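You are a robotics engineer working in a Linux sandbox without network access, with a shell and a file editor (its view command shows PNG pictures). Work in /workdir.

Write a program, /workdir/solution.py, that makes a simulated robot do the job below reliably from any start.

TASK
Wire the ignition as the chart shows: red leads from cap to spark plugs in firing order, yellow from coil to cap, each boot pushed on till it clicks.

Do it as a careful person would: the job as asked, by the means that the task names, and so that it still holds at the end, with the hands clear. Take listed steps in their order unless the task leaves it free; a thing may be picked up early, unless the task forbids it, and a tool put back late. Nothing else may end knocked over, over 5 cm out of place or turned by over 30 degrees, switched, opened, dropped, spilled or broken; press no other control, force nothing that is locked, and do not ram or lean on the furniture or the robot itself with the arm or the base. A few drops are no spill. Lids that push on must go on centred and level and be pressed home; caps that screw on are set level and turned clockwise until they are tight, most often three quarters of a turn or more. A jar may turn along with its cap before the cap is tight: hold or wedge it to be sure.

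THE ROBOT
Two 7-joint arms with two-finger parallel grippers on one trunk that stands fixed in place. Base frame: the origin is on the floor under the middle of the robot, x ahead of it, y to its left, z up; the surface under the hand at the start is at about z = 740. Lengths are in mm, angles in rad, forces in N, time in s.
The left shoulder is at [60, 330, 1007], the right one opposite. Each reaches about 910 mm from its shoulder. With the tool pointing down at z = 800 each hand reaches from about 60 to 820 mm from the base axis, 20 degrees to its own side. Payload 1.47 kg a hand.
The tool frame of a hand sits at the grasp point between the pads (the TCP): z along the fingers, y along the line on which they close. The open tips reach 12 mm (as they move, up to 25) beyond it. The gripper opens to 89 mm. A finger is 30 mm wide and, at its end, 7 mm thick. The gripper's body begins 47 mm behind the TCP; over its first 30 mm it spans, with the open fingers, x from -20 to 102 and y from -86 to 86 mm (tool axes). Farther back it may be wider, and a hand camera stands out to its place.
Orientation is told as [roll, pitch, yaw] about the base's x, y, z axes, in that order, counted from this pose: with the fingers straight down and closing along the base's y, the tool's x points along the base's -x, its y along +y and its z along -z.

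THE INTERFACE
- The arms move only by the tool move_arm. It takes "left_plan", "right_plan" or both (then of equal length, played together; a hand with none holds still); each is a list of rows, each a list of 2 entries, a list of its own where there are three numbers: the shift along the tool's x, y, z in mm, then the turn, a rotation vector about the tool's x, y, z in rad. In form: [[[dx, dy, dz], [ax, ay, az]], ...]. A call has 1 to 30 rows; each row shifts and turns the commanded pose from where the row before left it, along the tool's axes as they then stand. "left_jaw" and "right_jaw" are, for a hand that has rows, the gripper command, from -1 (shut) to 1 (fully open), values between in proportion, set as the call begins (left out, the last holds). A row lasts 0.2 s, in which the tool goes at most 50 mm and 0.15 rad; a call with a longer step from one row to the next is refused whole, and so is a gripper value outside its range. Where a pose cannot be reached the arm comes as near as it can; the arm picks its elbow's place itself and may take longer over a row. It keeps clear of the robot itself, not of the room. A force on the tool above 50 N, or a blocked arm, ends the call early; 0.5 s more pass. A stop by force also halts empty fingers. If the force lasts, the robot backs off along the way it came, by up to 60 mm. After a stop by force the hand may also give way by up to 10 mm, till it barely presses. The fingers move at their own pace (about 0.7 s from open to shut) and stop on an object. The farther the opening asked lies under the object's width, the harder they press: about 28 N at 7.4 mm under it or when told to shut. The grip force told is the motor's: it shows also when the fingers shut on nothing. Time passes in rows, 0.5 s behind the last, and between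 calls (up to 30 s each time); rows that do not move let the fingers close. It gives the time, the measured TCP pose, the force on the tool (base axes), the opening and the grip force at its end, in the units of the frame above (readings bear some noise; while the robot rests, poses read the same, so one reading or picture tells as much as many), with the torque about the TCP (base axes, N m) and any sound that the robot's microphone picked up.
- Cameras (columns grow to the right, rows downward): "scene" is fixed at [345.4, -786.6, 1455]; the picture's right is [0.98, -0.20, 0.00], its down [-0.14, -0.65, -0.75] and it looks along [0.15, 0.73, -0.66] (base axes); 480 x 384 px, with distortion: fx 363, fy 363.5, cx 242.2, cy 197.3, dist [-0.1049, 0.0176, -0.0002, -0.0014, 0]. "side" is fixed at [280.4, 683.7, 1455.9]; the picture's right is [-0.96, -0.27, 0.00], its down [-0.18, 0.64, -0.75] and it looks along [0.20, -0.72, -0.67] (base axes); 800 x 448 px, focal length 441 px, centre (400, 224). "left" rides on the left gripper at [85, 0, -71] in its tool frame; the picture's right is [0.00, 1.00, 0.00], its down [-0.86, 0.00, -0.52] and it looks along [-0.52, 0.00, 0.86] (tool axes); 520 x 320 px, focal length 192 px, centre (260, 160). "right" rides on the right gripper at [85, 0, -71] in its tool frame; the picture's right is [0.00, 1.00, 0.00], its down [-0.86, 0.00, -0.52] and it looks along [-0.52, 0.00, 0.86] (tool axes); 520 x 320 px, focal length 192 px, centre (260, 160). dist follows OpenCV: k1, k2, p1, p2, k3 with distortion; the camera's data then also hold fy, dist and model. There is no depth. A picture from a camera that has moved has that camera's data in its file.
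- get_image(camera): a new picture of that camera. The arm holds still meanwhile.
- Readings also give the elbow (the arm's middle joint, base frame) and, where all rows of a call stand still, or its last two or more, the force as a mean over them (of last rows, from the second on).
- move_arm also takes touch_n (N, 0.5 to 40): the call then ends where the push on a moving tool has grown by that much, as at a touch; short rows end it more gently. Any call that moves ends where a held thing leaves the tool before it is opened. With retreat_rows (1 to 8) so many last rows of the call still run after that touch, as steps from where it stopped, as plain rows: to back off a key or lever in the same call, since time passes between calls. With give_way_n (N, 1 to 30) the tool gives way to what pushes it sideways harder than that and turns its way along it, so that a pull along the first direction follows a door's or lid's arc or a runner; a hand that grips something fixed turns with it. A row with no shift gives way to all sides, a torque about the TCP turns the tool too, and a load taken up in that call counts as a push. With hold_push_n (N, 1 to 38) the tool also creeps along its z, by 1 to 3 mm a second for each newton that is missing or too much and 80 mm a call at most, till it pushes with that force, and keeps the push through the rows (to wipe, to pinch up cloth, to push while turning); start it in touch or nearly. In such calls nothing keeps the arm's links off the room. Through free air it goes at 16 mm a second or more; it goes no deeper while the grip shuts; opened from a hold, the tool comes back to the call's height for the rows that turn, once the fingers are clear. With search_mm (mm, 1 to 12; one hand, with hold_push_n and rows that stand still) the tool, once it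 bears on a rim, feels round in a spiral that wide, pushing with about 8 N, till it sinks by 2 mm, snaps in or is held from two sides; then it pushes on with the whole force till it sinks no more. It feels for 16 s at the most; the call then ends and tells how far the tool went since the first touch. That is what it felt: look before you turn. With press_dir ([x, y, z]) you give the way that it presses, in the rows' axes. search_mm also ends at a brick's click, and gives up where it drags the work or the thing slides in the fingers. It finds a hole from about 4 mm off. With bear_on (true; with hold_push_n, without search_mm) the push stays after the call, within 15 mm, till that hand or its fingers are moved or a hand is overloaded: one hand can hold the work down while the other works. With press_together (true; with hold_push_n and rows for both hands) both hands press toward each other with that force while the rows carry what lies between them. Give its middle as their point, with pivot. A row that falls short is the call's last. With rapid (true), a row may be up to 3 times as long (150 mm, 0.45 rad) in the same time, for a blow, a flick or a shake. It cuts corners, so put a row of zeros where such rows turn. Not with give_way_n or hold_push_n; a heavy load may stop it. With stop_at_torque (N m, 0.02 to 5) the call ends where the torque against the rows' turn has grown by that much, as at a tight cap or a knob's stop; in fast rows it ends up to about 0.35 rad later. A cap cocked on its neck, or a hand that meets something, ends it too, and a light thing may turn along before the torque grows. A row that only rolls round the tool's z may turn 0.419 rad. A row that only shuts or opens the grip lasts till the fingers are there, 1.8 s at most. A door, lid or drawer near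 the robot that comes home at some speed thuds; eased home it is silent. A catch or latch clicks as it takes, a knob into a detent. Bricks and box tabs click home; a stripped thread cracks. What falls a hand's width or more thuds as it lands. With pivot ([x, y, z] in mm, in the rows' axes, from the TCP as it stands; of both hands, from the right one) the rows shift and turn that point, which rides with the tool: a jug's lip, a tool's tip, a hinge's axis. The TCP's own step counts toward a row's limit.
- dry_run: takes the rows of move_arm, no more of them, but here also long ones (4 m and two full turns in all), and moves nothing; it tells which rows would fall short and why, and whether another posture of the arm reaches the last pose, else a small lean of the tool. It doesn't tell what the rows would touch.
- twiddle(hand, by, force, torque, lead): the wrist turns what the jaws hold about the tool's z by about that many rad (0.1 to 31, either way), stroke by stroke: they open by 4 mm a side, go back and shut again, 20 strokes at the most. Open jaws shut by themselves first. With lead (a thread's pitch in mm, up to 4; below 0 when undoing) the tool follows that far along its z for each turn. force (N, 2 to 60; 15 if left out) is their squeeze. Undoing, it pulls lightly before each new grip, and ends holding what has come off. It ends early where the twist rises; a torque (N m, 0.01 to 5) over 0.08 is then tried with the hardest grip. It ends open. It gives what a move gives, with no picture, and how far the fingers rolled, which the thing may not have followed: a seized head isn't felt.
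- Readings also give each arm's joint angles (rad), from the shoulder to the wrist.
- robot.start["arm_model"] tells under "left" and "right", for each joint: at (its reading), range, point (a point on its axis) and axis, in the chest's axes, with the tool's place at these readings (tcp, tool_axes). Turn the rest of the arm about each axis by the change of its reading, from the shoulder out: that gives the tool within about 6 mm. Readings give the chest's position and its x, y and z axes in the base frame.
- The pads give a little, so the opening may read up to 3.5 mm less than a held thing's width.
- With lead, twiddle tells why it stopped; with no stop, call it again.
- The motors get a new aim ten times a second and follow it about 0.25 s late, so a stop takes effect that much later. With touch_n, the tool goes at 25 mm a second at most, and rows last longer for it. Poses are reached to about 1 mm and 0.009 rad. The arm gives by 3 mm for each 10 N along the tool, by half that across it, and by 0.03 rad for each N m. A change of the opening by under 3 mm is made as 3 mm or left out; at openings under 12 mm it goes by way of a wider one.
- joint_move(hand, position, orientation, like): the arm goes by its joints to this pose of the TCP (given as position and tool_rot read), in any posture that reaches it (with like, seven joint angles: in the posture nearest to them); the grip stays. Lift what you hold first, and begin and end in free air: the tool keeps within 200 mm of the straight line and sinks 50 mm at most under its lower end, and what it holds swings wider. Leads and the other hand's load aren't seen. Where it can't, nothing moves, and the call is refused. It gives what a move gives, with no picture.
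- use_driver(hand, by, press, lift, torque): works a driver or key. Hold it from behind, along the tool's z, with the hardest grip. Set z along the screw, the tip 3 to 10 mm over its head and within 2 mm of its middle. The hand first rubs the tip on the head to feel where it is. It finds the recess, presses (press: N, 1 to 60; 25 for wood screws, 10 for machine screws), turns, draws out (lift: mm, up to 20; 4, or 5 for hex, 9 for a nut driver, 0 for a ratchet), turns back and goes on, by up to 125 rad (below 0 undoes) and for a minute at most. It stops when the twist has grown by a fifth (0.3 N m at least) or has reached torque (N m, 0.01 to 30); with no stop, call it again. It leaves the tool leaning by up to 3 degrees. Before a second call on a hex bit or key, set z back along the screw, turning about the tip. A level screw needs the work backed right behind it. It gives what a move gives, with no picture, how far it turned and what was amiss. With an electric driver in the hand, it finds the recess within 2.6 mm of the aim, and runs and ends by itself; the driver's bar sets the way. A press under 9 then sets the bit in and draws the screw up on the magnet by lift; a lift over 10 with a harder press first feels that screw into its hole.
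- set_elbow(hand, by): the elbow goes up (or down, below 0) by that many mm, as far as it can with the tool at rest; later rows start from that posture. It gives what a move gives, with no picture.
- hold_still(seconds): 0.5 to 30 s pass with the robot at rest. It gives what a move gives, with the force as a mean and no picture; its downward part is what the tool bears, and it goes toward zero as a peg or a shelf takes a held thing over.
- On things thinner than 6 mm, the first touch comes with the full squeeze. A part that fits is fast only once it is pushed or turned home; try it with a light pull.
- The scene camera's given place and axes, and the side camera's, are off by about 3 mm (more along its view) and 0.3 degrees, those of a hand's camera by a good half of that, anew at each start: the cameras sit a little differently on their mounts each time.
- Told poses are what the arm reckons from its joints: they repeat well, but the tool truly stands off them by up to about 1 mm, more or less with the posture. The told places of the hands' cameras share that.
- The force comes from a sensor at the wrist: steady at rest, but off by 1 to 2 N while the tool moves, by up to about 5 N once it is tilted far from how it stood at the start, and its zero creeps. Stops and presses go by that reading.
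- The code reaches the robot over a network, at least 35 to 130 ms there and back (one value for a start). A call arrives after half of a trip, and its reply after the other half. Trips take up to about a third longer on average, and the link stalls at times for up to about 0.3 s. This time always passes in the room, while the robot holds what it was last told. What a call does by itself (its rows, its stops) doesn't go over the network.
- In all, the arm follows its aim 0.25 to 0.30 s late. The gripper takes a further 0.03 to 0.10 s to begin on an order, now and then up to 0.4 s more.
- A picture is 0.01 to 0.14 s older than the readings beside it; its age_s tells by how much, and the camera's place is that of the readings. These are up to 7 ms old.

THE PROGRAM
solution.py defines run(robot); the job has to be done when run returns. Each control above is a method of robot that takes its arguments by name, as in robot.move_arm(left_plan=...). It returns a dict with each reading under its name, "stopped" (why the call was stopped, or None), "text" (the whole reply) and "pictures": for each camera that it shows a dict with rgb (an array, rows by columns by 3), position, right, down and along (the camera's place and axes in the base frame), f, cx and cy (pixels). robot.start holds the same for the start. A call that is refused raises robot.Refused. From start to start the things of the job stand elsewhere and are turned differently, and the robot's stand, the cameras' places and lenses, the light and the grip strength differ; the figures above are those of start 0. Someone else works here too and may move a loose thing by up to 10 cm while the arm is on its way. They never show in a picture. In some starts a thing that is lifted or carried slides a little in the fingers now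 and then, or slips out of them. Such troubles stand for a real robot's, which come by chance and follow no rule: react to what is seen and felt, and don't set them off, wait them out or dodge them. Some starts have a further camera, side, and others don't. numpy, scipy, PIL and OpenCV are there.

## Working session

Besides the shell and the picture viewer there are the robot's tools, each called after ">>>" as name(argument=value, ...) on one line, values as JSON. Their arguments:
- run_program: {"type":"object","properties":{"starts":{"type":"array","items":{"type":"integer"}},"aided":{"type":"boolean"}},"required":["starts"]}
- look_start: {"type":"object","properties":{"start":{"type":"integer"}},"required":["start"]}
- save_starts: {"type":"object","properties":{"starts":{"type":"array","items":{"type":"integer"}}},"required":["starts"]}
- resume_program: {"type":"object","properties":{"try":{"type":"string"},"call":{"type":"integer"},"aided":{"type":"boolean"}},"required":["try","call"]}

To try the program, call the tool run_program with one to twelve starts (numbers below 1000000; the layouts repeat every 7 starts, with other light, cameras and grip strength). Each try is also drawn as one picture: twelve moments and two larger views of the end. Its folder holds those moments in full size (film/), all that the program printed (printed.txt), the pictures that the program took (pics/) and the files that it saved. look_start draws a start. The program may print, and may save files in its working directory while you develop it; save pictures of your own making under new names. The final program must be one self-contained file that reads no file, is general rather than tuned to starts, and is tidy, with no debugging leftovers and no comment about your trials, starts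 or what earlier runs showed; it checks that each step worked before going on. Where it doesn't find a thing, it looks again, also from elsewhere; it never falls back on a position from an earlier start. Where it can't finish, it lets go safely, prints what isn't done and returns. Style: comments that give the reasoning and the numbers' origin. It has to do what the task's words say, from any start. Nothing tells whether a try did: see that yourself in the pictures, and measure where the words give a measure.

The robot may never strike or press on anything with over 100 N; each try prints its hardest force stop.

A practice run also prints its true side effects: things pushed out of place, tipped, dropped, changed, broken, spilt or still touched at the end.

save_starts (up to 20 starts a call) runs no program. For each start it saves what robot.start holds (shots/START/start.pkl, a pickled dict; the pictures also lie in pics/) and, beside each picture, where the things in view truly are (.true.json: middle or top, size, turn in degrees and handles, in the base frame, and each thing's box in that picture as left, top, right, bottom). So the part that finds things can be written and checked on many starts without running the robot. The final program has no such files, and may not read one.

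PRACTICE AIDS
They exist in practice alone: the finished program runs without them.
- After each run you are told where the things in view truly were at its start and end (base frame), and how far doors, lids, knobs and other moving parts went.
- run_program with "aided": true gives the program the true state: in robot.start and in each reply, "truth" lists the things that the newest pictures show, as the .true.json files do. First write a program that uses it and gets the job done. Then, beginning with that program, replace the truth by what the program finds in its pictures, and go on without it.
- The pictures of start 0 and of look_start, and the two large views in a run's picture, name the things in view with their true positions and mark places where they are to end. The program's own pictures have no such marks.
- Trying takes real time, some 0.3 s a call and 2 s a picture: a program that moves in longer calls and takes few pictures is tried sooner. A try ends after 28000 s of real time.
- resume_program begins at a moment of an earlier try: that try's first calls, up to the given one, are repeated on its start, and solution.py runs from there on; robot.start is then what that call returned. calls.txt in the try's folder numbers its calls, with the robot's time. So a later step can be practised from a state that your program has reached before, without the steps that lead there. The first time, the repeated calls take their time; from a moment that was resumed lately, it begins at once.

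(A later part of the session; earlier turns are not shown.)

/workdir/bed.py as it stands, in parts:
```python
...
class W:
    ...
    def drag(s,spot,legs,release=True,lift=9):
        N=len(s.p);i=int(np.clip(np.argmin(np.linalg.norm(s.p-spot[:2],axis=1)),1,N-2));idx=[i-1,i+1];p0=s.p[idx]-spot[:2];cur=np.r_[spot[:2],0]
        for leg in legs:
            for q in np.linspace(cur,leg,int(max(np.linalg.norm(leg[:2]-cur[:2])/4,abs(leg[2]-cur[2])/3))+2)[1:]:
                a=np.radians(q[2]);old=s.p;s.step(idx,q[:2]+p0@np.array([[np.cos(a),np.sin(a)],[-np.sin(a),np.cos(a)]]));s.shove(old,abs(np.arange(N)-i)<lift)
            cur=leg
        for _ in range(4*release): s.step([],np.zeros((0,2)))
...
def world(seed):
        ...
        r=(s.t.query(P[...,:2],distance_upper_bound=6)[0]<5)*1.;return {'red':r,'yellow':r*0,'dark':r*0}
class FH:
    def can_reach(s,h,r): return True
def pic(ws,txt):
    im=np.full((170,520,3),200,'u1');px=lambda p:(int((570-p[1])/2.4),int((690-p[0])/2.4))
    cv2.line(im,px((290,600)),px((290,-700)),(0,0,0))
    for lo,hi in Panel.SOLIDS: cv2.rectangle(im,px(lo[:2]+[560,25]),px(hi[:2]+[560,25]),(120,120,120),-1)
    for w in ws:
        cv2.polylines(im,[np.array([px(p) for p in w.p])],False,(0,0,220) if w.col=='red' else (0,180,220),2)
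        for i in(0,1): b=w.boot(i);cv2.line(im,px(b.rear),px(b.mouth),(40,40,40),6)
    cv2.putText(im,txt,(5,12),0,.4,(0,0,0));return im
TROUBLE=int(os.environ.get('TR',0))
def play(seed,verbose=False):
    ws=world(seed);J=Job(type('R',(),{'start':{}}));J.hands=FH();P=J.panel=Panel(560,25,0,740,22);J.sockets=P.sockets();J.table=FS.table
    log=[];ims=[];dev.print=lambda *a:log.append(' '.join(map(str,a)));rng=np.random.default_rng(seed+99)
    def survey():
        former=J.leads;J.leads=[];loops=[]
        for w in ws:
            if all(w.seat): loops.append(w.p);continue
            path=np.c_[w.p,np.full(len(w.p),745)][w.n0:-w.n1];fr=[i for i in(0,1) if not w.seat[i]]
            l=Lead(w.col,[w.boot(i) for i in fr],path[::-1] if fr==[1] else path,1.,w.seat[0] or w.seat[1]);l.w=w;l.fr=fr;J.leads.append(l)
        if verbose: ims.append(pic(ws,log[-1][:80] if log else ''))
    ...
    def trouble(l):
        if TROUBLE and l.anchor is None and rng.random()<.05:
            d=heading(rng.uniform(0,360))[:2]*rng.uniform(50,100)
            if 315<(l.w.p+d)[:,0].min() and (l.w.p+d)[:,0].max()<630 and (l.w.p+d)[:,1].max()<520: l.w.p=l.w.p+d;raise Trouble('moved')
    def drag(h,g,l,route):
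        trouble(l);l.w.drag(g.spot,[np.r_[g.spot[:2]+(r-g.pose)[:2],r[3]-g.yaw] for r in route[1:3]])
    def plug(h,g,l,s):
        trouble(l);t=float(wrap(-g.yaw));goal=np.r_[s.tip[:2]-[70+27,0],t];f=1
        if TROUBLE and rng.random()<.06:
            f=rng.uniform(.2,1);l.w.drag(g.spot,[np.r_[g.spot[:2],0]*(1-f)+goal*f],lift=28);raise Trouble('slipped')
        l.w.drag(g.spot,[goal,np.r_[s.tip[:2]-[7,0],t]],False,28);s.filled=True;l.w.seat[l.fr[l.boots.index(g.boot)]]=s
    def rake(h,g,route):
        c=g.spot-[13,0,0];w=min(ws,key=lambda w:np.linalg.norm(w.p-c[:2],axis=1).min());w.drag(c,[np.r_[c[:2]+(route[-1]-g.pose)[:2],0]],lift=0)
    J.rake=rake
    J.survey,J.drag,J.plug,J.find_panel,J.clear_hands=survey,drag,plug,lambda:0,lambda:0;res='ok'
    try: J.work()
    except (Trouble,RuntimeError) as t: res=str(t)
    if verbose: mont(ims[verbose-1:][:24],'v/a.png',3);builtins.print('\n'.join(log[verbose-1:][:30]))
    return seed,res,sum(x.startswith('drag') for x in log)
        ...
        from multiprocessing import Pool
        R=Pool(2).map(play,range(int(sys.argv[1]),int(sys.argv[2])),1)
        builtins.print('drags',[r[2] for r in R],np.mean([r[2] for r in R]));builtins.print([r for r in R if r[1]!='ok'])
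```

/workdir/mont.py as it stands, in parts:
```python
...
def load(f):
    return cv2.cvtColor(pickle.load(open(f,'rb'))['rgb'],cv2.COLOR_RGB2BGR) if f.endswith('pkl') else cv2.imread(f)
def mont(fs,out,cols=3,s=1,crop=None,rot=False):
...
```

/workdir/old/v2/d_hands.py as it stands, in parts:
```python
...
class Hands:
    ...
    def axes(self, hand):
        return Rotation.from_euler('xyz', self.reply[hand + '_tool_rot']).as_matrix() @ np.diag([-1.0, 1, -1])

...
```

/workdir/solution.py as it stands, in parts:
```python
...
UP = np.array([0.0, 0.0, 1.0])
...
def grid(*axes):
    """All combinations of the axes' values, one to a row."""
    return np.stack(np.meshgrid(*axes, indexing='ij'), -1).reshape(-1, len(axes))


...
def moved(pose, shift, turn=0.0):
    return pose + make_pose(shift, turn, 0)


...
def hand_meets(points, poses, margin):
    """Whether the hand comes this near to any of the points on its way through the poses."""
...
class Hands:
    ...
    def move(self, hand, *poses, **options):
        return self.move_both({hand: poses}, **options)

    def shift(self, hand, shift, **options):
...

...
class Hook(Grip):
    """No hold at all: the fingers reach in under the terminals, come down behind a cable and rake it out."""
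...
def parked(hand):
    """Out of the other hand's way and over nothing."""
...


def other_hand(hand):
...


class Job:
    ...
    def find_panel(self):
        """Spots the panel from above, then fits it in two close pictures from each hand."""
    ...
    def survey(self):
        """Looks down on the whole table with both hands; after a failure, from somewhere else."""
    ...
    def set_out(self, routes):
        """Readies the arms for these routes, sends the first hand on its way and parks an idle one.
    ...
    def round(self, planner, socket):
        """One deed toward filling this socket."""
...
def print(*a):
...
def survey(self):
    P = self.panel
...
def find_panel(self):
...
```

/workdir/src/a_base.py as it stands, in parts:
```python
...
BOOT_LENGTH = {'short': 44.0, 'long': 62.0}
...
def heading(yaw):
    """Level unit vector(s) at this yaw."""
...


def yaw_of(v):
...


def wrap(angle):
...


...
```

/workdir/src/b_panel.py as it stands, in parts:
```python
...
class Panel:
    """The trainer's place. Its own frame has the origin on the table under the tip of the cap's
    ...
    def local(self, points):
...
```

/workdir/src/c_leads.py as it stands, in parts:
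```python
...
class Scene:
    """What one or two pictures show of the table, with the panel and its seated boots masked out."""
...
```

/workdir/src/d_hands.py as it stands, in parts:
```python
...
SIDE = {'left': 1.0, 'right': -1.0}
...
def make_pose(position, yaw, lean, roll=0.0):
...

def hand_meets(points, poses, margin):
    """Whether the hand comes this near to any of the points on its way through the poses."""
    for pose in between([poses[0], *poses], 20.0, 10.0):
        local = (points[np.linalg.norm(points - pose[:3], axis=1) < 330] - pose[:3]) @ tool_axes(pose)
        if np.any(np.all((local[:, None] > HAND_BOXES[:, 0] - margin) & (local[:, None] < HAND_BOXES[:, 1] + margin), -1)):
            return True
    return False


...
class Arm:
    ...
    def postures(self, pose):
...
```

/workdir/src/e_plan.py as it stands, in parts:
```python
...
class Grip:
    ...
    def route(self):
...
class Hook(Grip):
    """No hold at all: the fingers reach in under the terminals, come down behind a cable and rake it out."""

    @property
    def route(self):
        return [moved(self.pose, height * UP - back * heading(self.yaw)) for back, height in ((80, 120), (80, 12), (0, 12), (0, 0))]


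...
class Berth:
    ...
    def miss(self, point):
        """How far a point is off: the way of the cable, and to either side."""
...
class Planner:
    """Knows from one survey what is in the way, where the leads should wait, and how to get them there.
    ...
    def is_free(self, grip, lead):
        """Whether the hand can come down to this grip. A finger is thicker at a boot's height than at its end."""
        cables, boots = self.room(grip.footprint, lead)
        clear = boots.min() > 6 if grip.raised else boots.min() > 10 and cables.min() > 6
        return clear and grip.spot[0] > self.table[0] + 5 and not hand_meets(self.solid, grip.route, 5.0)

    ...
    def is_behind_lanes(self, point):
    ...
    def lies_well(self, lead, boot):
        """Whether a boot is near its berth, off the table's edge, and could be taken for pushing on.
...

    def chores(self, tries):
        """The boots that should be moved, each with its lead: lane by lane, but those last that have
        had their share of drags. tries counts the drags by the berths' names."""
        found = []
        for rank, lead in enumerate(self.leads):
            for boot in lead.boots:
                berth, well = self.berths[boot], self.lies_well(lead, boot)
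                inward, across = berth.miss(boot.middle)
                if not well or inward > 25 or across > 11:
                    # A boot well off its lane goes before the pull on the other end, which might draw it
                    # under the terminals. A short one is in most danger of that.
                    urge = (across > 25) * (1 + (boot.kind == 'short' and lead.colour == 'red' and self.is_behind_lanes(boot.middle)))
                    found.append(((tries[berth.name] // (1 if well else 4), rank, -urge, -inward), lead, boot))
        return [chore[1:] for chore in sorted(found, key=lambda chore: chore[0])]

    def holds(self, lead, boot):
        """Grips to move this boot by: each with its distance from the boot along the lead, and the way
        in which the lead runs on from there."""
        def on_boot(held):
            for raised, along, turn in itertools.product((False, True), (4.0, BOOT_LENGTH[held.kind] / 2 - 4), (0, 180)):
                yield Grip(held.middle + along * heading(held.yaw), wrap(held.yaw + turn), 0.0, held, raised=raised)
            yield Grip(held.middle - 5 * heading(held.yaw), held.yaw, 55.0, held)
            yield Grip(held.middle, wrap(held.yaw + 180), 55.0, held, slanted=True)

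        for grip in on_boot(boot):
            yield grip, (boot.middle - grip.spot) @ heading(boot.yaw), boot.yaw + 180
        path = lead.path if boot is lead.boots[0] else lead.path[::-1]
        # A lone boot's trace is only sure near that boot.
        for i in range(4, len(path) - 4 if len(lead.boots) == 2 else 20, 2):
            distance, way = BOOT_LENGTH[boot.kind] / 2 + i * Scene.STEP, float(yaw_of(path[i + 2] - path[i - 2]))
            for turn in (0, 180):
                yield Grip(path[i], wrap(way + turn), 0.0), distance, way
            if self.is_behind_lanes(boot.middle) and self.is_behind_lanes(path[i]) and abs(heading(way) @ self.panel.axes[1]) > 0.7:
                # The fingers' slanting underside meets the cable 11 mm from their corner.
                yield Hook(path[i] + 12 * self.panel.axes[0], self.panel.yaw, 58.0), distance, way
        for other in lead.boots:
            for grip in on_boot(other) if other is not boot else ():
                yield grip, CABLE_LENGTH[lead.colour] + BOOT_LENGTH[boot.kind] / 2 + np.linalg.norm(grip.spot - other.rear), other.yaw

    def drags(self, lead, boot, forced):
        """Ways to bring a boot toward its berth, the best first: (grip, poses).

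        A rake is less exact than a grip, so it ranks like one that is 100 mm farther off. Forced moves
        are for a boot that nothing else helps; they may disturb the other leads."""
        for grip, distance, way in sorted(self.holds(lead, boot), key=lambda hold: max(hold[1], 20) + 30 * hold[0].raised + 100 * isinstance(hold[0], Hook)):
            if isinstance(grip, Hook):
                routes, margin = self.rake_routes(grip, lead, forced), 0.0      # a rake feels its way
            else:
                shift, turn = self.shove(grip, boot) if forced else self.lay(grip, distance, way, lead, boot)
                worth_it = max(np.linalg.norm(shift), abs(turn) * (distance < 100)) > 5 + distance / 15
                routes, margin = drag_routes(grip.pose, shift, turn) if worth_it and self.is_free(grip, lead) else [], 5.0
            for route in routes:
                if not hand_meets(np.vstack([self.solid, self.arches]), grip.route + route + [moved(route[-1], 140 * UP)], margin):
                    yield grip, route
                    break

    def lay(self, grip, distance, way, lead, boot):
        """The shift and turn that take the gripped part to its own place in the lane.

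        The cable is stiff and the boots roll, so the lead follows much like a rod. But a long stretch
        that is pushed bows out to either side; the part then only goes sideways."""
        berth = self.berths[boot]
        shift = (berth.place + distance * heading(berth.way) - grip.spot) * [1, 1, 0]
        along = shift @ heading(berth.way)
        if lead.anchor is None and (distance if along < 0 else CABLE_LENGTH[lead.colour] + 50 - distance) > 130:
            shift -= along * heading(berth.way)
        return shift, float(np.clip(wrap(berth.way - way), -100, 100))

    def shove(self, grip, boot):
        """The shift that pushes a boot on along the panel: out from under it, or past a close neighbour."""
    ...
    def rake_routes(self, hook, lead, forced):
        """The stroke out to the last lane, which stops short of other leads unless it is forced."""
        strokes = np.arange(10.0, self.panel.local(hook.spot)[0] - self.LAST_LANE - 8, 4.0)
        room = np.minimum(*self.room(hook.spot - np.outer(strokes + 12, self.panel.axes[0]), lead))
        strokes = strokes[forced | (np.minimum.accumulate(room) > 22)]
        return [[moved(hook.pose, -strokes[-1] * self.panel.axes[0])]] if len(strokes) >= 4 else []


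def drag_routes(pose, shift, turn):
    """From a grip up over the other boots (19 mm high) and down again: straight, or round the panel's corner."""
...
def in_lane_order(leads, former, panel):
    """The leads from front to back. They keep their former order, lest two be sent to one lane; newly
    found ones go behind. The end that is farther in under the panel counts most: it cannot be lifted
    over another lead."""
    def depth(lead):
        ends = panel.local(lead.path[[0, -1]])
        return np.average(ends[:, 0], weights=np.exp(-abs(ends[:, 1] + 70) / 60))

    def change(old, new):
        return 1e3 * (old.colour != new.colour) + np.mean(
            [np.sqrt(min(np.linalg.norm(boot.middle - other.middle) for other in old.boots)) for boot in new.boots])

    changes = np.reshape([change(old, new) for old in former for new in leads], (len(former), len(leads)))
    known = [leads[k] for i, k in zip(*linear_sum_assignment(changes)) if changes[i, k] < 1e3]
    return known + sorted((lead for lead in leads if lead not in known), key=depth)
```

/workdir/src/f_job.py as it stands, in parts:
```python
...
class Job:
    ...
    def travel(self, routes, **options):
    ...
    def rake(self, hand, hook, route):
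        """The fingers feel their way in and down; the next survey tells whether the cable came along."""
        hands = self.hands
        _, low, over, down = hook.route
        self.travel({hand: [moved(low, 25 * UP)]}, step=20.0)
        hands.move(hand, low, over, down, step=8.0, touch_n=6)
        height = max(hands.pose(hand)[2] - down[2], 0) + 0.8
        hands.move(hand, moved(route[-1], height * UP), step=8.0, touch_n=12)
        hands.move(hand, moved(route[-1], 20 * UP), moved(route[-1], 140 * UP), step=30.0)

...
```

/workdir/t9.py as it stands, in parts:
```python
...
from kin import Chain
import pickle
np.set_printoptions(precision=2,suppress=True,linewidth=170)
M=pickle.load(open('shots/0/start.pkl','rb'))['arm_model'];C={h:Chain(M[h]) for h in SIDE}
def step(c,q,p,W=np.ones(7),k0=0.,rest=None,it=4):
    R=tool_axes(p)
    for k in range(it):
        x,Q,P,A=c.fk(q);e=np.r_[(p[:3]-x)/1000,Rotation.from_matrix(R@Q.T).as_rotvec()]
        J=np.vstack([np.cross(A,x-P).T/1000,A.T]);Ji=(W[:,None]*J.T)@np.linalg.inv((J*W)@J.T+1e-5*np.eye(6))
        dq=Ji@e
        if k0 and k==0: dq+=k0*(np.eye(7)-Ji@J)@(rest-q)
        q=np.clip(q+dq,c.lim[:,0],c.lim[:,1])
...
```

```bash
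cd /workdir && head -12 t11.py && python3 - <<'P'
s=open('bed.py').read()
s=s.replace('''class FH:
    def can_reach(s,h,r): return True
''','''import pickle
ST=pickle.load(open(sorted(glob.glob('/workdir/shots/*/start.pkl'))[0],'rb'))
class FH(Hands):
    def __init__(s):
        super().__init__(type('R',(),{'start':dict(ST)}))
        for h in SIDE: s.reply[h+'_joint angles']=s.arms[h].postures(s.pose(h))[3]
    def pose(s,h): return make_pose((355,170*SIDE[h],1090),0,22)
    def take_posture(s,*a): pass
    def move_both(s,*a,**k): return True
''')
s=s.replace("J=Job(type('R',(),{'start':{}}))","J=Job(type('R',(),{'start':ST}))")
s=s.replace('''        trouble(l);l.w.drag(g.spot,[np.r_[g.spot[:2]+(r-g.pose)[:2],r[3]-g.yaw] for r in route[1:3]])
    def plug(h,g,l,s):
        trouble(l);''','''        trouble(l);legs=[np.r_[g.spot[:2]+(r-g.pose)[:2],r[3]-g.yaw] for r in route[1:3]]
        if TROUBLE and rng.random()<.04:
            f=rng.uniform(0,1);legs=[np.r_[g.spot[:2],0]*(1-f)+legs[-1]*f]
        l.w.drag(g.spot,legs)
    def plug(l,tasks):
        if len(tasks)==2:
            for g,s in tasks.values(): s.filled=True
            l.w.seat=[s,s];return
        (g,s),=tasks.values()
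        trouble(l);''')
s=s.replace("    J.rake=rake\n","    J.rake=rake\n    def tb(s): raise RuntimeError('take_back')\n    J.take_back=tb\n")
s=s.replace("rng.random()<.06","rng.random()<.1")
open('bed.py','w').write(s)
P
time python3 bed.py 0 14
```

```text
from dev import *
np.set_printoptions(precision=2,suppress=True,linewidth=190)
st=pickle.load(open('shots/0/start.pkl','rb'));A={h:Arm(st,h) for h in SIDE}
home = {h: make_pose((355, 170 * s, 1090), 0, 22) for h, s in SIDE.items()}
if __name__=='__main__':
  a=A['right'];q0=np.array([[0.53, -0.76, 0.07, 2.43, -0.18, 1.15, 0.64]])
  for way,n in((-1,3),(1,9)):
    q=q0.copy();d=np.array([1,0,-.7,0,-.66,0,.6])*way
    for i in range(n):
        for k in range(10):
            p=q;q=q+unit(d)*.05
            for _ in range(3): q,_,e=a.toward(q,home['right'])
drags [10, 12, 12, 15, 13, 11, 11, 13, 10, 13, 9, 19, 18, 16] 13.0
[(10, 'the lead for the coil cannot be gripped', 9)]
real	0m44.980s
user	1m17.631s
sys	0m0.357s
```

```bash
cd /workdir && time python3 bed.py 14 100
```

```text
drags [11, 7, 13, 9, 10, 10, 19, 27, 8, 10, 13, 17, 15, 11, 26, 10, 9, 26, 16, 14, 11, 15, 13, 15, 13, 10, 37, 19, 10, 21, 9, 15, 11, 9, 15, 17, 30, 11, 14, 18, 15, 12, 9, 9, 8, 15, 28, 12, 15, 12, 18, 8, 14, 10, 7, 12, 20, 17, 12, 10, 16, 18, 18, 12, 9, 11, 13, 11, 17, 11, 15, 14, 8, 14, 9, 11, 10, 10, 18, 14, 11, 11, 31, 11, 15, 12] 14.034883720930232
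[(15, 'the lead for the coil cannot be gripped', 7), (21, 'the lead for the coil cannot be gripped', 27), (22, 'the lead for the coil cannot be gripped', 8), (27, 'the lead for the coil cannot be gripped', 11), (39, 'OFF EDGE', 10), (46, 'the lead for the coil cannot be gripped', 11), (51, 'the lead for the coil cannot be gripped', 11), (58, 'the lead for the coil cannot be gripped', 8), (59, 'the lead for the cap tower for plug 3 cannot be gripped', 15), (65, 'the lead for the coil cannot be gripped', 8), (67, 'the lead for the coil cannot be gripped', 10), (94, 'the lead for the coil cannot be gripped', 11), (97, 'the lead for the coil cannot be gripped', 11)]
real	5m44.624s
user	11m19.107s
sys	0m1.038s
```

```bash
cd /workdir && cat > t17.py <<'P'
from bed import *
import bed
ims=[]
for seed in map(int,sys.argv[1:]):
    ims.append(pic(world(seed),str(seed)))
mont(ims,'v/a.png',3)
P
python3 t17.py 10 15 21 22 27 39 46 51 58 59 65 67 94 97 0 1 2 3 4 5 6
```

```text
(no output)
```

View /workdir/v/a.png

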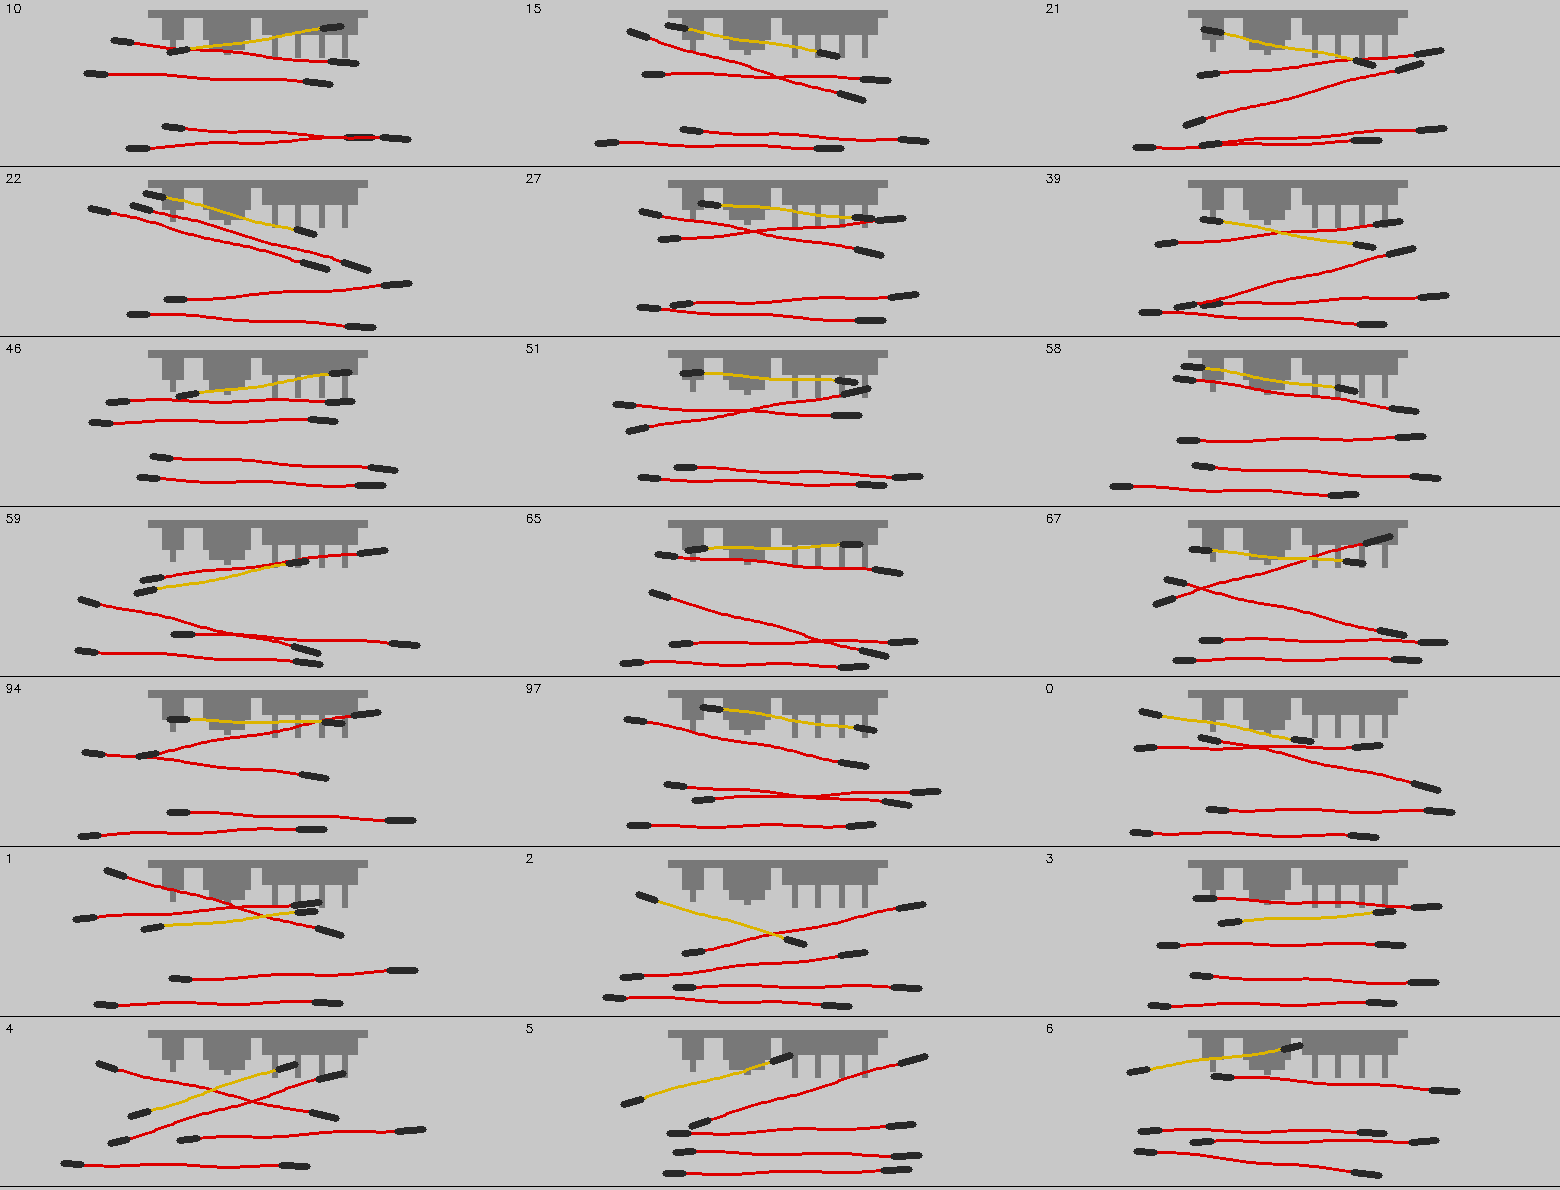

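```bash
cd /workdir && cat > exp15.py <<'P'
def run(robot):
    job = Job(robot); job.find_panel(); H = job.hands; P = job.panel
    job.survey()
    for hand, ys in (('left', (215, 190, 130, 85, 65, 0)), ('right', (-60, -115, -143, -255, -320, -345))):
        H.move(other_hand(hand), parked(other_hand(hand)))
        for y in ys:
            out = []
            for lean, gap in ((58, 0), (63, 0), (63, 30)):
                g = Hook(P.world((-40, y, 0)), P.yaw, lean)
                a = moved(g.pose, 12 * UP - 10 * P.axes[0])
                if not out:
                    job.set_out({hand: [moved(a, 150 * UP), a, a, moved(a, 100 * P.axes[0])]})
                H.move(hand, moved(a, 15 * UP), gap=gap); H.move(hand, a, touch_n=4, step=5)
                H.move(hand, moved(a, 125 * P.axes[0]), touch_n=4, step=5)
                d = (H.pose(hand) - g.pose)[:3] @ P.axes.T
                pred = next((s for s in range(0, 130, 2) if hand_meets(P.world(np.vstack([grid(*[np.linspace(p, q, int((q - p) / 4) + 2) for p, q in zip(lo, hi)]) for lo, hi in P.SOLIDS])), [moved(g.pose, 12 * UP + s * P.axes[0])], 0)), 999)
                out.append((round(d[0] - 40), round(d[2]), pred - 40, np.round(H.reply[hand + '_wrist_force']).tolist()))
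                H.move(hand, moved(a, 8 * UP), step=15)
            H.shift(hand, 120 * UP)
            builtins.print(hand, y, out)
P
cat src/[a-z]_*.py exp15.py > solution.py
```

```text
(no output)
```

>>> run_program(starts=[2], aided=true)

```text
start 2: the program ran to its end; ended at 451 s after 211 calls; force stops 0; side effects: none; picture: runs/025_start2/film.png
truly, at the start (base frame, mm): red plug lead middle [330.0, 72.0, 745.0]; short boot middle [339.0, 332.0, 750.0], turned 178.0 degrees; long boot middle [321.0, -197.0, 749.0], turned -2.0 degrees; red plug lead middle [364.0, -95.0, 745.0]; short boot middle [364.0, 165.0, 750.0], turned 180.0 degrees; long boot middle [364.0, -364.0, 749.0], turned 0.0 degrees; red plug lead middle [413.0, 31.0, 745.0]; short boot middle [386.0, 289.0, 750.0], turned -174.0 degrees; long boot middle [441.0, -237.0, 749.0], turned 6.0 degrees; red plug lead middle [537.0, -104.0, 747.0]; short boot middle [451.0, 139.0, 750.0], turned -141.0 degrees; long boot middle [557.0, -368.0, 749.0], turned -5.0 degrees; yellow coil lead middle [531.0, 82.0, 745.0]; short boot middle [575.0, 262.0, 750.0], turned 168.0 degrees; short boot middle [473.0, -93.0, 750.0], turned -21.0 degrees
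truly, at the end (base frame, mm): red plug lead middle [330.0, 72.0, 745.0]; short boot middle [339.0, 332.0, 750.0], turned 178.0 degrees; long boot middle [321.0, -197.0, 749.0], turned -2.0 degrees; red plug lead middle [364.0, -95.0, 745.0]; short boot middle [364.0, 165.0, 750.0], turned 180.0 degrees; long boot middle [364.0, -364.0, 749.0], turned 0.0 degrees; red plug lead middle [413.0, 31.0, 745.0]; short boot middle [386.0, 289.0, 750.0], turned -174.0 degrees; long boot middle [441.0, -237.0, 749.0], turned 6.0 degrees; red plug lead middle [560.0, -101.0, 746.0]; short boot middle [495.0, 149.0, 750.0], turned 18.0 degrees; long boot middle [596.0, -368.0, 751.0], turned -168.0 degrees; yellow coil lead middle [550.0, 85.0, 745.0]; short boot middle [624.0, 255.0, 750.0], turned -21.0 degrees; short boot middle [473.0, -83.0, 750.0], turned -24.0 degrees
left 215 [(27, 12, 68, [-0.0, 0.0, -0.0]), (35, 13, 74, [-1.0, 0.0, 0.0]), (75, 12, 74, [-1.0, 0.0, 1.0])]
left 190 [(66, 12, 40, [-1.0, 0.0, 0.0]), (69, 12, 44, [-1.0, 0.0, 0.0]), (56, 13, 44, [-0.0, -0.0, 1.0])]
left 130 [(24, 11, 22, [-1.0, 0.0, 0.0]), (26, 12, 24, [-0.0, 0.0, 0.0]), (26, 13, 24, [-1.0, -0.0, 1.0])]
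left 85 [(48, 12, 24, [-1.0, 0.0, -0.0]), (57, 11, 24, [-0.0, -0.0, -1.0]), (47, 11, 24, [-1.0, -2.0, -2.0])]
left 65 [(60, 10, 8, [-1.0, 1.0, -2.0]), (63, 12, 10, [-1.0, 1.0, 1.0]), (59, 11, 10, [-2.0, 1.0, -1.0])]
left 0 [(24, 13, 4, [-1.0, 0.0, 0.0]), (26, 12, 6, [-1.0, 0.0, 0.0]), (17, 11, 6, [0.0, -0.0, -3.0])]
right -60 [(46, 11, 4, [0.0, 4.0, -0.0]), (55, 12, 6, [1.0, 3.0, -1.0]), (43, 11, 6, [-0.0, 1.0, -2.0])]
right -115 [(34, 11, 2, [2.0, 2.0, -0.0]), (47, 12, 8, [-0.0, 1.0, -0.0]), (43, 12, 8, [0.0, 2.0, -1.0])]
right -143 [(30, 10, 2, [-1.0, 1.0, -2.0]), (35, 12, 8, [-0.0, 1.0, -0.0]), (27, 11, 8, [1.0, 2.0, -2.0])]
right -255 [(28, 12, 2, [-0.0, 1.0, -1.0]), (35, 11, 8, [-0.0, 1.0, -0.0]), (27, 11, 8, [0.0, 2.0, -2.0])]
right -320 [(33, 11, 14, [-1.0, 0.0, -1.0]), (42, 12, 18, [-1.0, 1.0, -1.0]), (35, 11, 18, [0.0, 2.0, -2.0])]
right -345 [(75, 13, 26, [1.0, 1.0, 0.0]), (75, 13, 28, [0.0, 1.0, 0.0]), (41, 14, 28, [0.0, 2.0, 2.0])]
```

```bash
cd /workdir && cat > ed.py <<'P'
def sub(p, *pairs):
    p='/workdir/src/'+p if '/' not in p else p
    s=open(p).read()
    for a,b in pairs:
        assert s.count(a)==1,(p,a,s.count(a))
        s=s.replace(a,b)
    open(p,'w').write(s)
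def cut(p,a,b,new):
    p='/workdir/src/'+p if '/' not in p else p
    s=open(p).read();i=s.index(a);j=s.index(b,i) if b else len(s)
    open(p,'w').write(s[:i]+new+s[j:])
P
python3 - <<'P'
from ed import *
sub('e_plan.py',
('''    """No hold at all: the fingers reach in under the terminals, come down behind a cable and rake it out."""
''','''    """No hold at all: the shut fingers reach in under the terminals, come down behind a cable and rake it out."""

    # How far in (x) their corner gets along the panel (y), measured by touch: least at the cap and the coil.
    REACH = {-345: 70, -320: 28, -115: 28, -60: 44, 0: 22, 65: 56, 85: 46, 130: 22, 190: 62}
'''))
cut('e_plan.py',"            if isinstance(grip, Hook):\n                routes, margin","    def lay(",'''            if isinstance(grip, Hook):
                routes, obstacles = self.rake_routes(grip, lead, forced), self.arches
            else:
                shift, turn = self.shove(grip, boot) if forced else self.lay(grip, distance, way, lead, boot)
                worth_it = max(np.linalg.norm(shift), abs(turn) * (distance < 100)) > 5 + distance / 15
                routes = drag_routes(grip.pose, shift, turn) if worth_it and self.is_free(grip, lead) else []
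                obstacles = np.vstack([self.solid, self.arches])
            for route in routes:
                if not hand_meets(obstacles, grip.route + route + [moved(route[-1], 140 * UP)]):
                    yield grip, route
                    break

''')
sub('e_plan.py',('not hand_meets(self.solid, grip.route, 5.0)','not hand_meets(self.solid, grip.route)'),
('''        strokes = np.arange(10.0, self.panel.local(hook.spot)[0] - self.LAST_LANE - 8, 4.0)
''','''        x, y, _ = self.panel.local(hook.spot)
        if x > np.interp(y, *zip(*Hook.REACH.items())):
            return []
        strokes = np.arange(10.0, x - self.LAST_LANE - 8, 4.0)
'''))
sub('d_hands.py',('def hand_meets(points, poses, margin):','def hand_meets(points, poses, margin=5.0):'))
sub('f_job.py',('self.travel({hand: [moved(low, 25 * UP)]}, step=20.0)','self.travel({hand: [moved(low, 25 * UP)]}, step=20.0, gap=0)'))
P
cat >> bed.py <<'P'
P
sed -i "s/R=Pool(2).map(play,range(int(sys.argv\[1\]),int(sys.argv\[2\])),1)/R=Pool(2).map(play,eval(sys.argv[1]) if len(sys.argv)==2 else range(int(sys.argv[1]),int(sys.argv[2])),1)/" bed.py; time python3 bed.py '[10,15,21,22,27,39,46,51,58,59,65,67,94,97,0,1,2,3,4,5,6]'
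```

```text
drags [16, 13, 32, 21, 11, 10, 36, 10, 15, 15, 12, 13, 17, 11, 10, 12, 12, 15, 13, 9, 10] 14.904761904761905
[(27, 'the lead for the coil cannot be gripped', 11), (39, 'OFF EDGE', 10), (51, 'the lead for the coil cannot be gripped', 10), (59, 'the lead for the cap tower for plug 3 cannot be gripped', 15), (97, 'the lead for the coil cannot be gripped', 11)]
real	1m22.171s
user	2m37.058s
sys	0m0.468s
```

```bash
cd /workdir && python3 bed.py v 27 1 | cut -c1-150; cp v/a.png v/b.png;  python3 bed.py v 21 1 | cut -c1-150
```

```text
drag  left red short [358. 260.] by Grip short  [358. 264.] 87 0.0 [332. 264. 768.  90.   0.   0.]
drag  right red long [ 329. -272.] by Grip long  [ 329. -276.] -91 0.0 [ 332. -419.  768.  -90.    0.    0.]
drag  right red long [ 388. -350.] by Grip long  [ 388. -354.] -84 0.0 [ 378. -419.  768.  -90.    0.    0.]
drag  left red short [585. 257.] by Grip short  [586. 260.] 77 0.0 [424. 260. 768.  90.   0.   0.]
drag  right red long [ 495. -260.] by Grip long  [ 495. -260.] 80 55.0 [ 422. -426.  770.   90.   55.    0.]
drag  left red short [456. 116.] by Grip short raised [456. 120.] 91 0.0 [424. 129. 774.  90.   0.   0.]
drag  right red short [424. 125.] by Grip None  [441. -56.] -85 0.0 [424. -56. 766. -90.   0.   0.]
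drag  right red long [ 572. -321.] by Grip long  [ 574. -348.] -85 0.0 [ 470. -442.  768.  -90.    0.    0.]
drag  left red short [416. 126.] by Grip short raised [415. 130.] 98 0.0 [424. 130. 774.  90.   0.   0.]
drag  left red short [452. 114.] by Grip None  [464.  61.] -78 0.0 [470.  71. 766. -90.   0.   0.]
plug [('left', 'cap tower for plug 4', array([468., 125., 749.]), 92)]
plug [('right', 'plug 4', array([ 472., -434.,  749.]), -81)]
plug [('left', 'cap tower for plug 2', array([424., 126., 749.]), 90)]
plug [('right', 'plug 2', array([ 426., -381.,  749.]), -84)]
drag  left red short [336. 118.] by Grip short  [336. 122.] 89 0.0 [332. 129. 768.  90.   0.   0.]
plug [('left', 'cap tower for plug 3', array([372., 116., 749.]), 82)]
plug [('right', 'plug 3', array([ 377., -422.,  749.]), -80)]
plug [('left', 'cap tower for plug 1', array([332., 125., 749.]), 90)]
plug [('right', 'plug 1', array([ 327., -366.,  749.]), -93)]
Trying again: the lead for the coil cannot be gripped
Trying again: the lead for the coil cannot be gripped
Trying again: the lead for the coil cannot be gripped
Trying again: the lead for the coil cannot be gripped
Trying again: the lead for the coil cannot be gripped
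Trying again: the lead for the coil cannot be gripped
Trying again: the lead for the coil cannot be gripped
(27, 'the lead for the coil cannot be gripped', 11)
drag  right red long [ 380. -370.] by Grip long  [ 380. -374.] -87 0.0 [ 332. -419.  768.  -90.    0.    0.]
drag  left red short [350. 117.] by Grip short raised [349. 121.] 93 0.0 [332. 129. 774.  90.   0.   0.]
drag  right red long [ 332. -212.] by Grip long raised [ 331. -216.] -100 0.0 [ 378. -419.  774.  -90.    0.    0.]
drag  right red long [ 530. -317.] by Grip long raised [ 531. -321.] -74 0.0 [ 424. -419.  774.  -90.    0.    0.]
drag  left red short [511. 166.] by Grip short  [511. 166.] -82 55.0 [468. 178. 770. -90.  55.   0.]
drag  right red long [ 563. -356.] by Grip long  [ 563. -360.] -84 0.0 [ 470. -419.  768.  -90.    0.    0.]
drag  left red short [484. 114.] by Grip short  [483. 118.] 99 0.0 [470. 129. 768.  90.   0.   0.]
drag  left yellow short [616. 156.] by Hook None  [612.  88.] 0 58.0 [497.  88. 766.   0.  58.   0.]
drag  left yellow short [519. 157.] by Grip None  [508. 104.] -100 0.0 [377. 445. 766. -57.   0.   0.]
drag  left red short [458. 123.] by Grip None  [469.  71.] -78 0.0 [470.  71. 766. -90.   0.   0.]
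drag  left yellow short [485. 146.] by Grip None  [467. 197.] 109 0.0 [516. 228. 766. 123.   0.   0.]
drag F right red short [346. 125.] by Grip long  [ 338. -397.] -109 55.0 [ 341. -331.  770. -109.   55.    0.]
drag  right red long [ 336. -347.] by Grip long  [ 335. -351.] -109 0.0 [ 332. -419.  768.  -90.    0.    0.]
drag F right red short [352. 116.] by Grip None  [ 346. -241.] -97 0.0 [ 346. -186.  766.  -97.    0.    0.]
drag  right red long [ 333. -360.] by Grip long  [ 332. -364.] -93 0.0 [ 332. -419.  768.  -90.    0.    0.]
drag F right red short [356. 117.] by Grip None  [ 341. -208.] -94 0.0 [ 341. -153.  766.  -94.    0.    0.]
drag  right red long [ 333. -360.] by Grip long  [ 333. -364.] -92 0.0 [ 332. -419.  768.  -90.    0.    0.]
drag F right red short [331. 116.] by Grip None  [ 364. -192.] -83 0.0 [ 364. -137.  766.  -83.    0.    0.]
drag  left red short [323. 170.] by Grip short  [323. 174.] 96 0.0 [378. 174. 768.  90.   0.   0.]
drag  right red long [ 378. -361.] by Grip long  [ 378. -365.] -88 0.0 [ 378. -419.  768.  -90.    0.    0.]
drag  left red short [421. 116.] by Grip None  [429.  63.] -83 0.0 [424.  71. 766. -90.   0.   0.]
drag F right red short [372. 118.] by Grip None  [370. -96.] -89 0.0 [370. -41. 766. -89.   0.   0.]
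drag  right red long [ 377. -360.] by Grip long  [ 377. -364.] -89 0.0 [ 378. -419.  768.  -90.    0.    0.]
drag F right red short [371. 118.] by Grip None  [372. -80.] -89 0.0 [372. -25. 766. -89.   0.   0.]
drag  right red long [ 377. -360.] by Grip long  [ 377. -364.] 91 0.0 [ 378. -419.  768.   90.    0.    0.]
drag  right red short [392. 112.] by Grip None  [352. -65.] -100 0.0 [332. -65. 766. -90.   0.   0.]
drag  left red short [388. 108.] by Grip None  [346.  -2.] -105 0.0 [332.   7. 766. -90.   0.   0.]
drag  left red short [373. 119.] by Grip None  [346.  38.] -104 0.0 [332.  39. 766. -90.   0.   0.]
drag  left red short [369. 118.] by Grip None  [371.  64.] -88 0.0 [378.  71. 766. -90.   0.   0.]
drag F left red short [346. 124.] by Grip None  [339.  71.] -97 0.0 [339. 126. 766. -97.   0.   0.]
(21, 'ok', 32)
```

View /workdir/v/a.png

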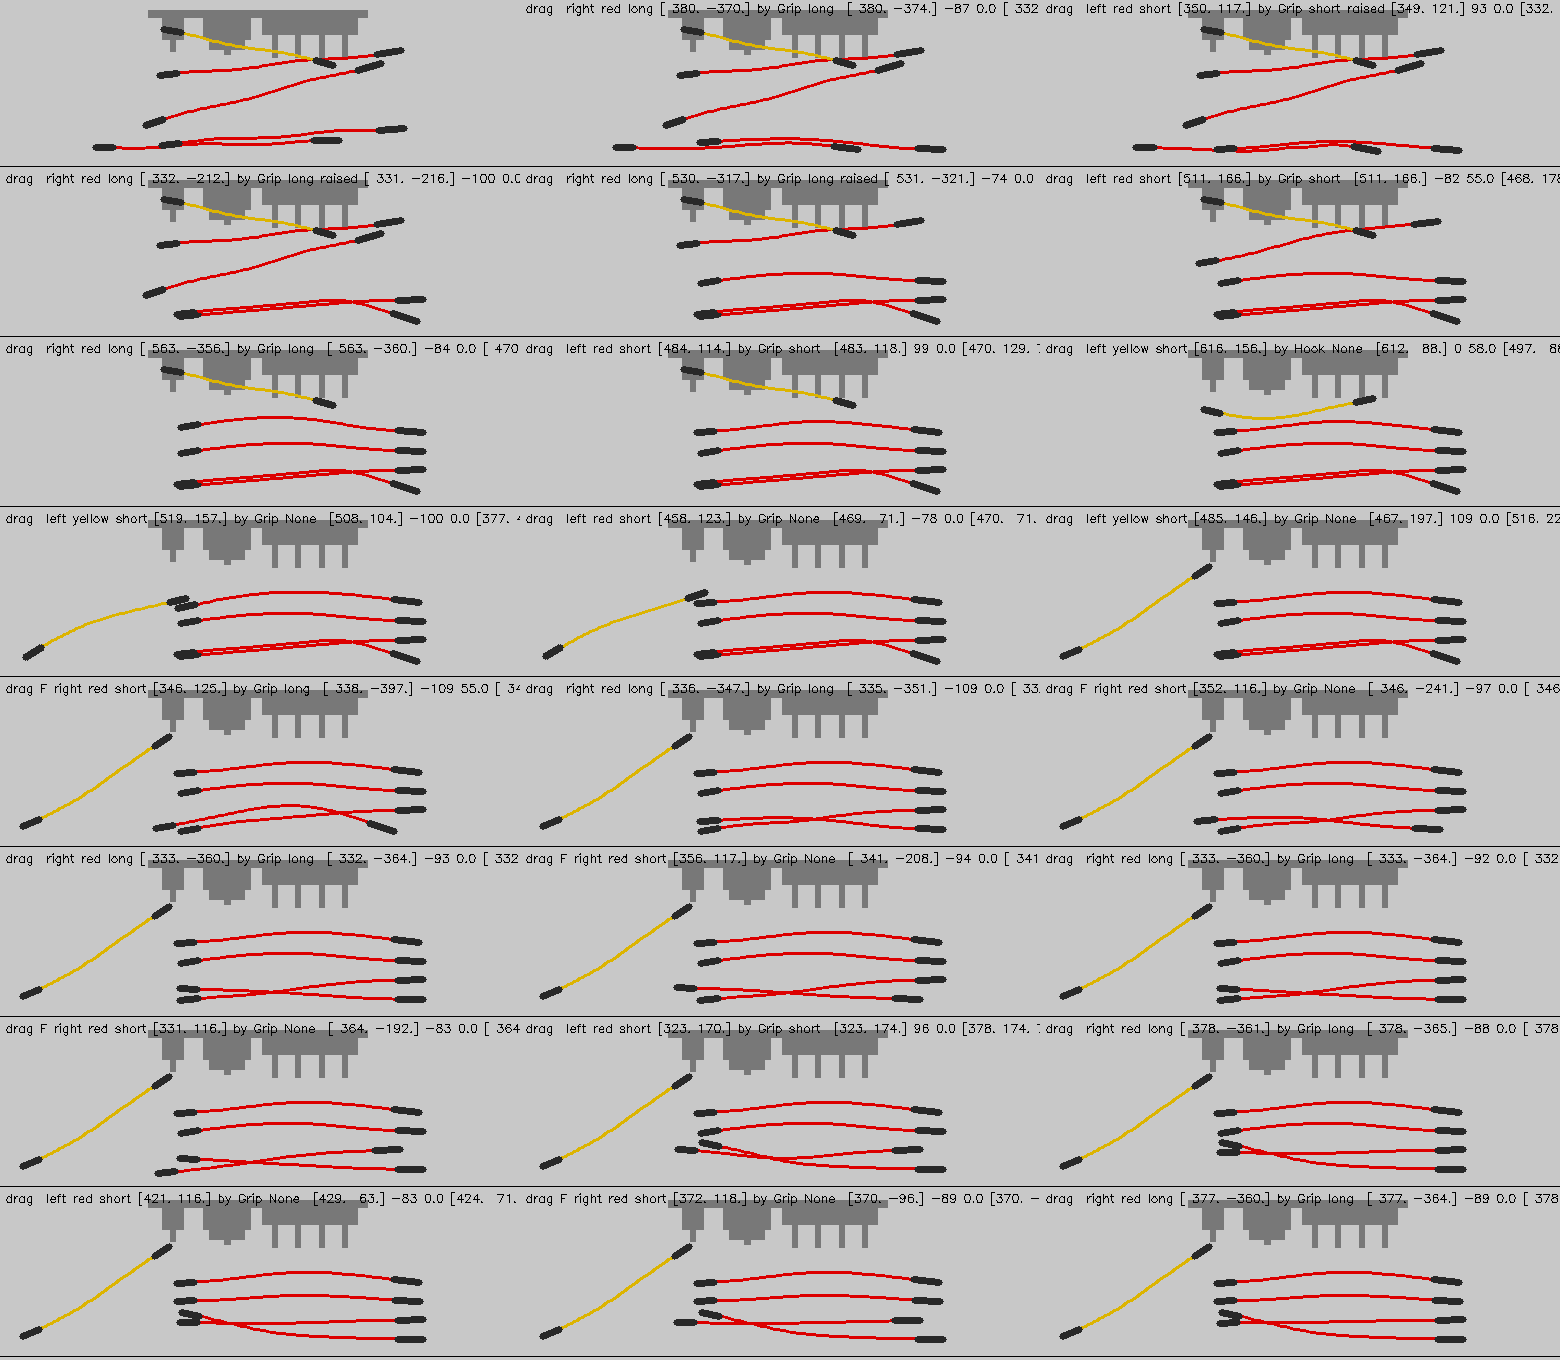

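```bash
cd /workdir && python3 - <<'P'
from bed import *
for seed in (27,51,97):
    w=world(seed)[4];P=Panel(560,25,0)
    L=P.local(np.c_[w.p,np.full(len(w.p),745)])[w.n0:-w.n1]
    print(seed,[(round(y),round(x+12-np.interp(y,*zip(*Hook.REACH.items())))) for x,y,_ in L[::2]])
P
```

```text
27 [(69, 3), (53, 7), (37, 14), (21, 22), (5, 30), (-11, 28), (-27, 21), (-43, 14), (-59, 7), (-75, 9), (-91, 11), (-106, 13), (-122, 13), (-138, 10), (-154, 8), (-170, 6), (-186, 4), (-202, 3), (-218, 2), (-234, 1), (-250, 0)]
51 [(110, 30), (94, 22), (78, 13), (62, 6), (46, 13), (30, 20), (14, 26), (-1, 31), (-17, 24), (-33, 16), (-49, 9), (-65, 5), (-81, 9), (-97, 14), (-113, 18), (-129, 19), (-145, 19), (-161, 19), (-177, 19), (-193, 19), (-209, 18)]
97 [(63, 17), (47, 24), (31, 31), (15, 38), (-1, 43), (-16, 35), (-32, 27), (-48, 18), (-64, 11), (-79, 13), (-95, 14), (-111, 15), (-126, 14), (-142, 11), (-158, 9), (-174, 7), (-190, 6), (-206, 4), (-222, 3), (-238, 2), (-254, 0)]
```

```bash
cd /workdir && python3 - <<'P'
from ed import *
cut('e_plan.py',"        for i in range(4, len(path) - 4","        for other in lead.boots:",'''        for i in range(2, len(path) - 2 if len(lead.boots) == 2 else 20, 2):
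            distance, way = BOOT_LENGTH[boot.kind] / 2 + i * Scene.STEP, float(yaw_of(path[i + 2] - path[i - 2]))
            for turn in (0, 180) if 4 <= i < len(path) - 4 else ():     # clear of the lead's own boots
                yield Grip(path[i], wrap(way + turn), 0.0), distance, way
            if self.is_behind_lanes(boot.middle) and self.is_behind_lanes(path[i]) and abs(heading(way) @ self.panel.axes[1]) > 0.7:
                # The fingers' slanting underside meets the cable 11 mm from their corner.
                yield Hook(path[i] + 12 * self.panel.axes[0], self.panel.yaw, 58.0), distance, way
''')
sub('e_plan.py',("if x > np.interp(y, *zip(*Hook.REACH.items())):","if x > np.interp(y, *zip(*Hook.REACH.items())) + 7 * forced:"),
('''        """The stroke out to the last lane, which stops short of other leads unless it is forced."""''',
'''        """The stroke out to the last lane. Unless it is forced, it stops short of other leads, and is only
        made where the fingers get well behind the cable."""'''))
cut('e_plan.py',"    def chores(","    def holds(",'''    def chores(self, tries):
        """The boots that should be moved, each with its lead, lane by lane. Mere pulls along a lane come
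        later, since boots that lie abreast are harder to grip; and last come the boots that have had their
        share of drags. tries counts the drags by the berths' names."""
        found = []
        for rank, lead in enumerate(self.leads):
            for boot in lead.boots:
                berth, well = self.berths[boot], self.lies_well(lead, boot)
                inward, across = berth.miss(boot.middle)
                if not well or inward > 25 or across > 11:
                    # A boot well off its lane goes before the pull on the other end, which might draw it
                    # under the terminals. A short one is in most danger of that.
                    urge = (across > 25) * (1 + (boot.kind == 'short' and lead.colour == 'red' and self.is_behind_lanes(boot.middle)))
                    found.append(((tries[berth.name] // (1 if well else 4), across <= 11, rank, -urge, -inward), lead, boot))
        return [chore[1:] for chore in sorted(found, key=lambda chore: chore[0])]

''')
cut('e_plan.py','''    found ones go behind. The end''',"    def change(",'''    found ones go behind. An end that lies in under the terminals counts the more: it cannot be lifted
    over another lead."""
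    def depth(lead):
        x, y, _ = panel.local(lead.path).T
        return x.mean() + 2 * sum(max(x[end] - Planner.LAST_LANE - 15, 0) for end in (0, -1) if abs(y[end] + 70) < 200)

''')
cut('f_job.py',"        hands.move(hand, low, over, down, step=8.0, touch_n=6)","        hands.move(hand, moved(route[-1], height * UP)",'''        hands.move(hand, low, over, step=8.0, touch_n=5)
        hands.shift(hand, (down - over)[:3] - 2 * self.panel.axes[0], step=4.0, touch_n=5)
        height = max(hands.pose(hand)[2] - down[2], 0) + 0.8
''')
sub('e_plan.py',("yield Hook(path[i] + 12 * self","yield Hook(path[i] + 13 * self"))
P
time python3 bed.py '[10,15,21,22,27,39,46,51,58,59,65,67,94,97,0,1,2,3,4,5,6,28,31,40,50,60,96]'
```

```text
drags [18, 17, 13, 17, 15, 16, 28, 19, 15, 17, 13, 15, 19, 14, 11, 13, 10, 15, 13, 9, 10, 22, 20, 24, 13, 23, 9] 15.851851851851851
[]
real	1m26.586s
user	2m45.961s
sys	0m0.466s
```

```bash
cd /workdir && time TR=1 python3 bed.py 100 210
```

```text
drags [18, 21, 17, 9, 18, 15, 19, 14, 37, 12, 15, 17, 14, 11, 11, 14, 14, 22, 12, 14, 20, 14, 42, 17, 13, 11, 18, 11, 17, 10, 16, 13, 13, 18, 19, 19, 10, 16, 16, 15, 24, 15, 15, 10, 12, 19, 18, 21, 32, 19, 14, 24, 12, 18, 13, 13, 14, 15, 23, 15, 13, 13, 15, 22, 14, 18, 13, 32, 17, 11, 12, 11, 14, 13, 11, 12, 23, 14, 16, 29, 14, 16, 13, 15, 19, 12, 14, 17, 24, 26, 9, 12, 22, 12, 13, 17, 12, 29, 14, 14, 17, 13, 23, 29, 9, 21, 16, 21, 12, 16] 16.563636363636363
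[(116, 'the lead for the cap tower for plug 3 cannot be gripped', 14), (140, 'take_back', 24), (148, 'take_back', 32), (152, 'take_back', 12), (164, 'the lead for the cap tower for plug 3 cannot be gripped', 14), (176, 'take_back', 23)]
real	5m0.708s
user	9m48.994s
sys	0m1.155s
```

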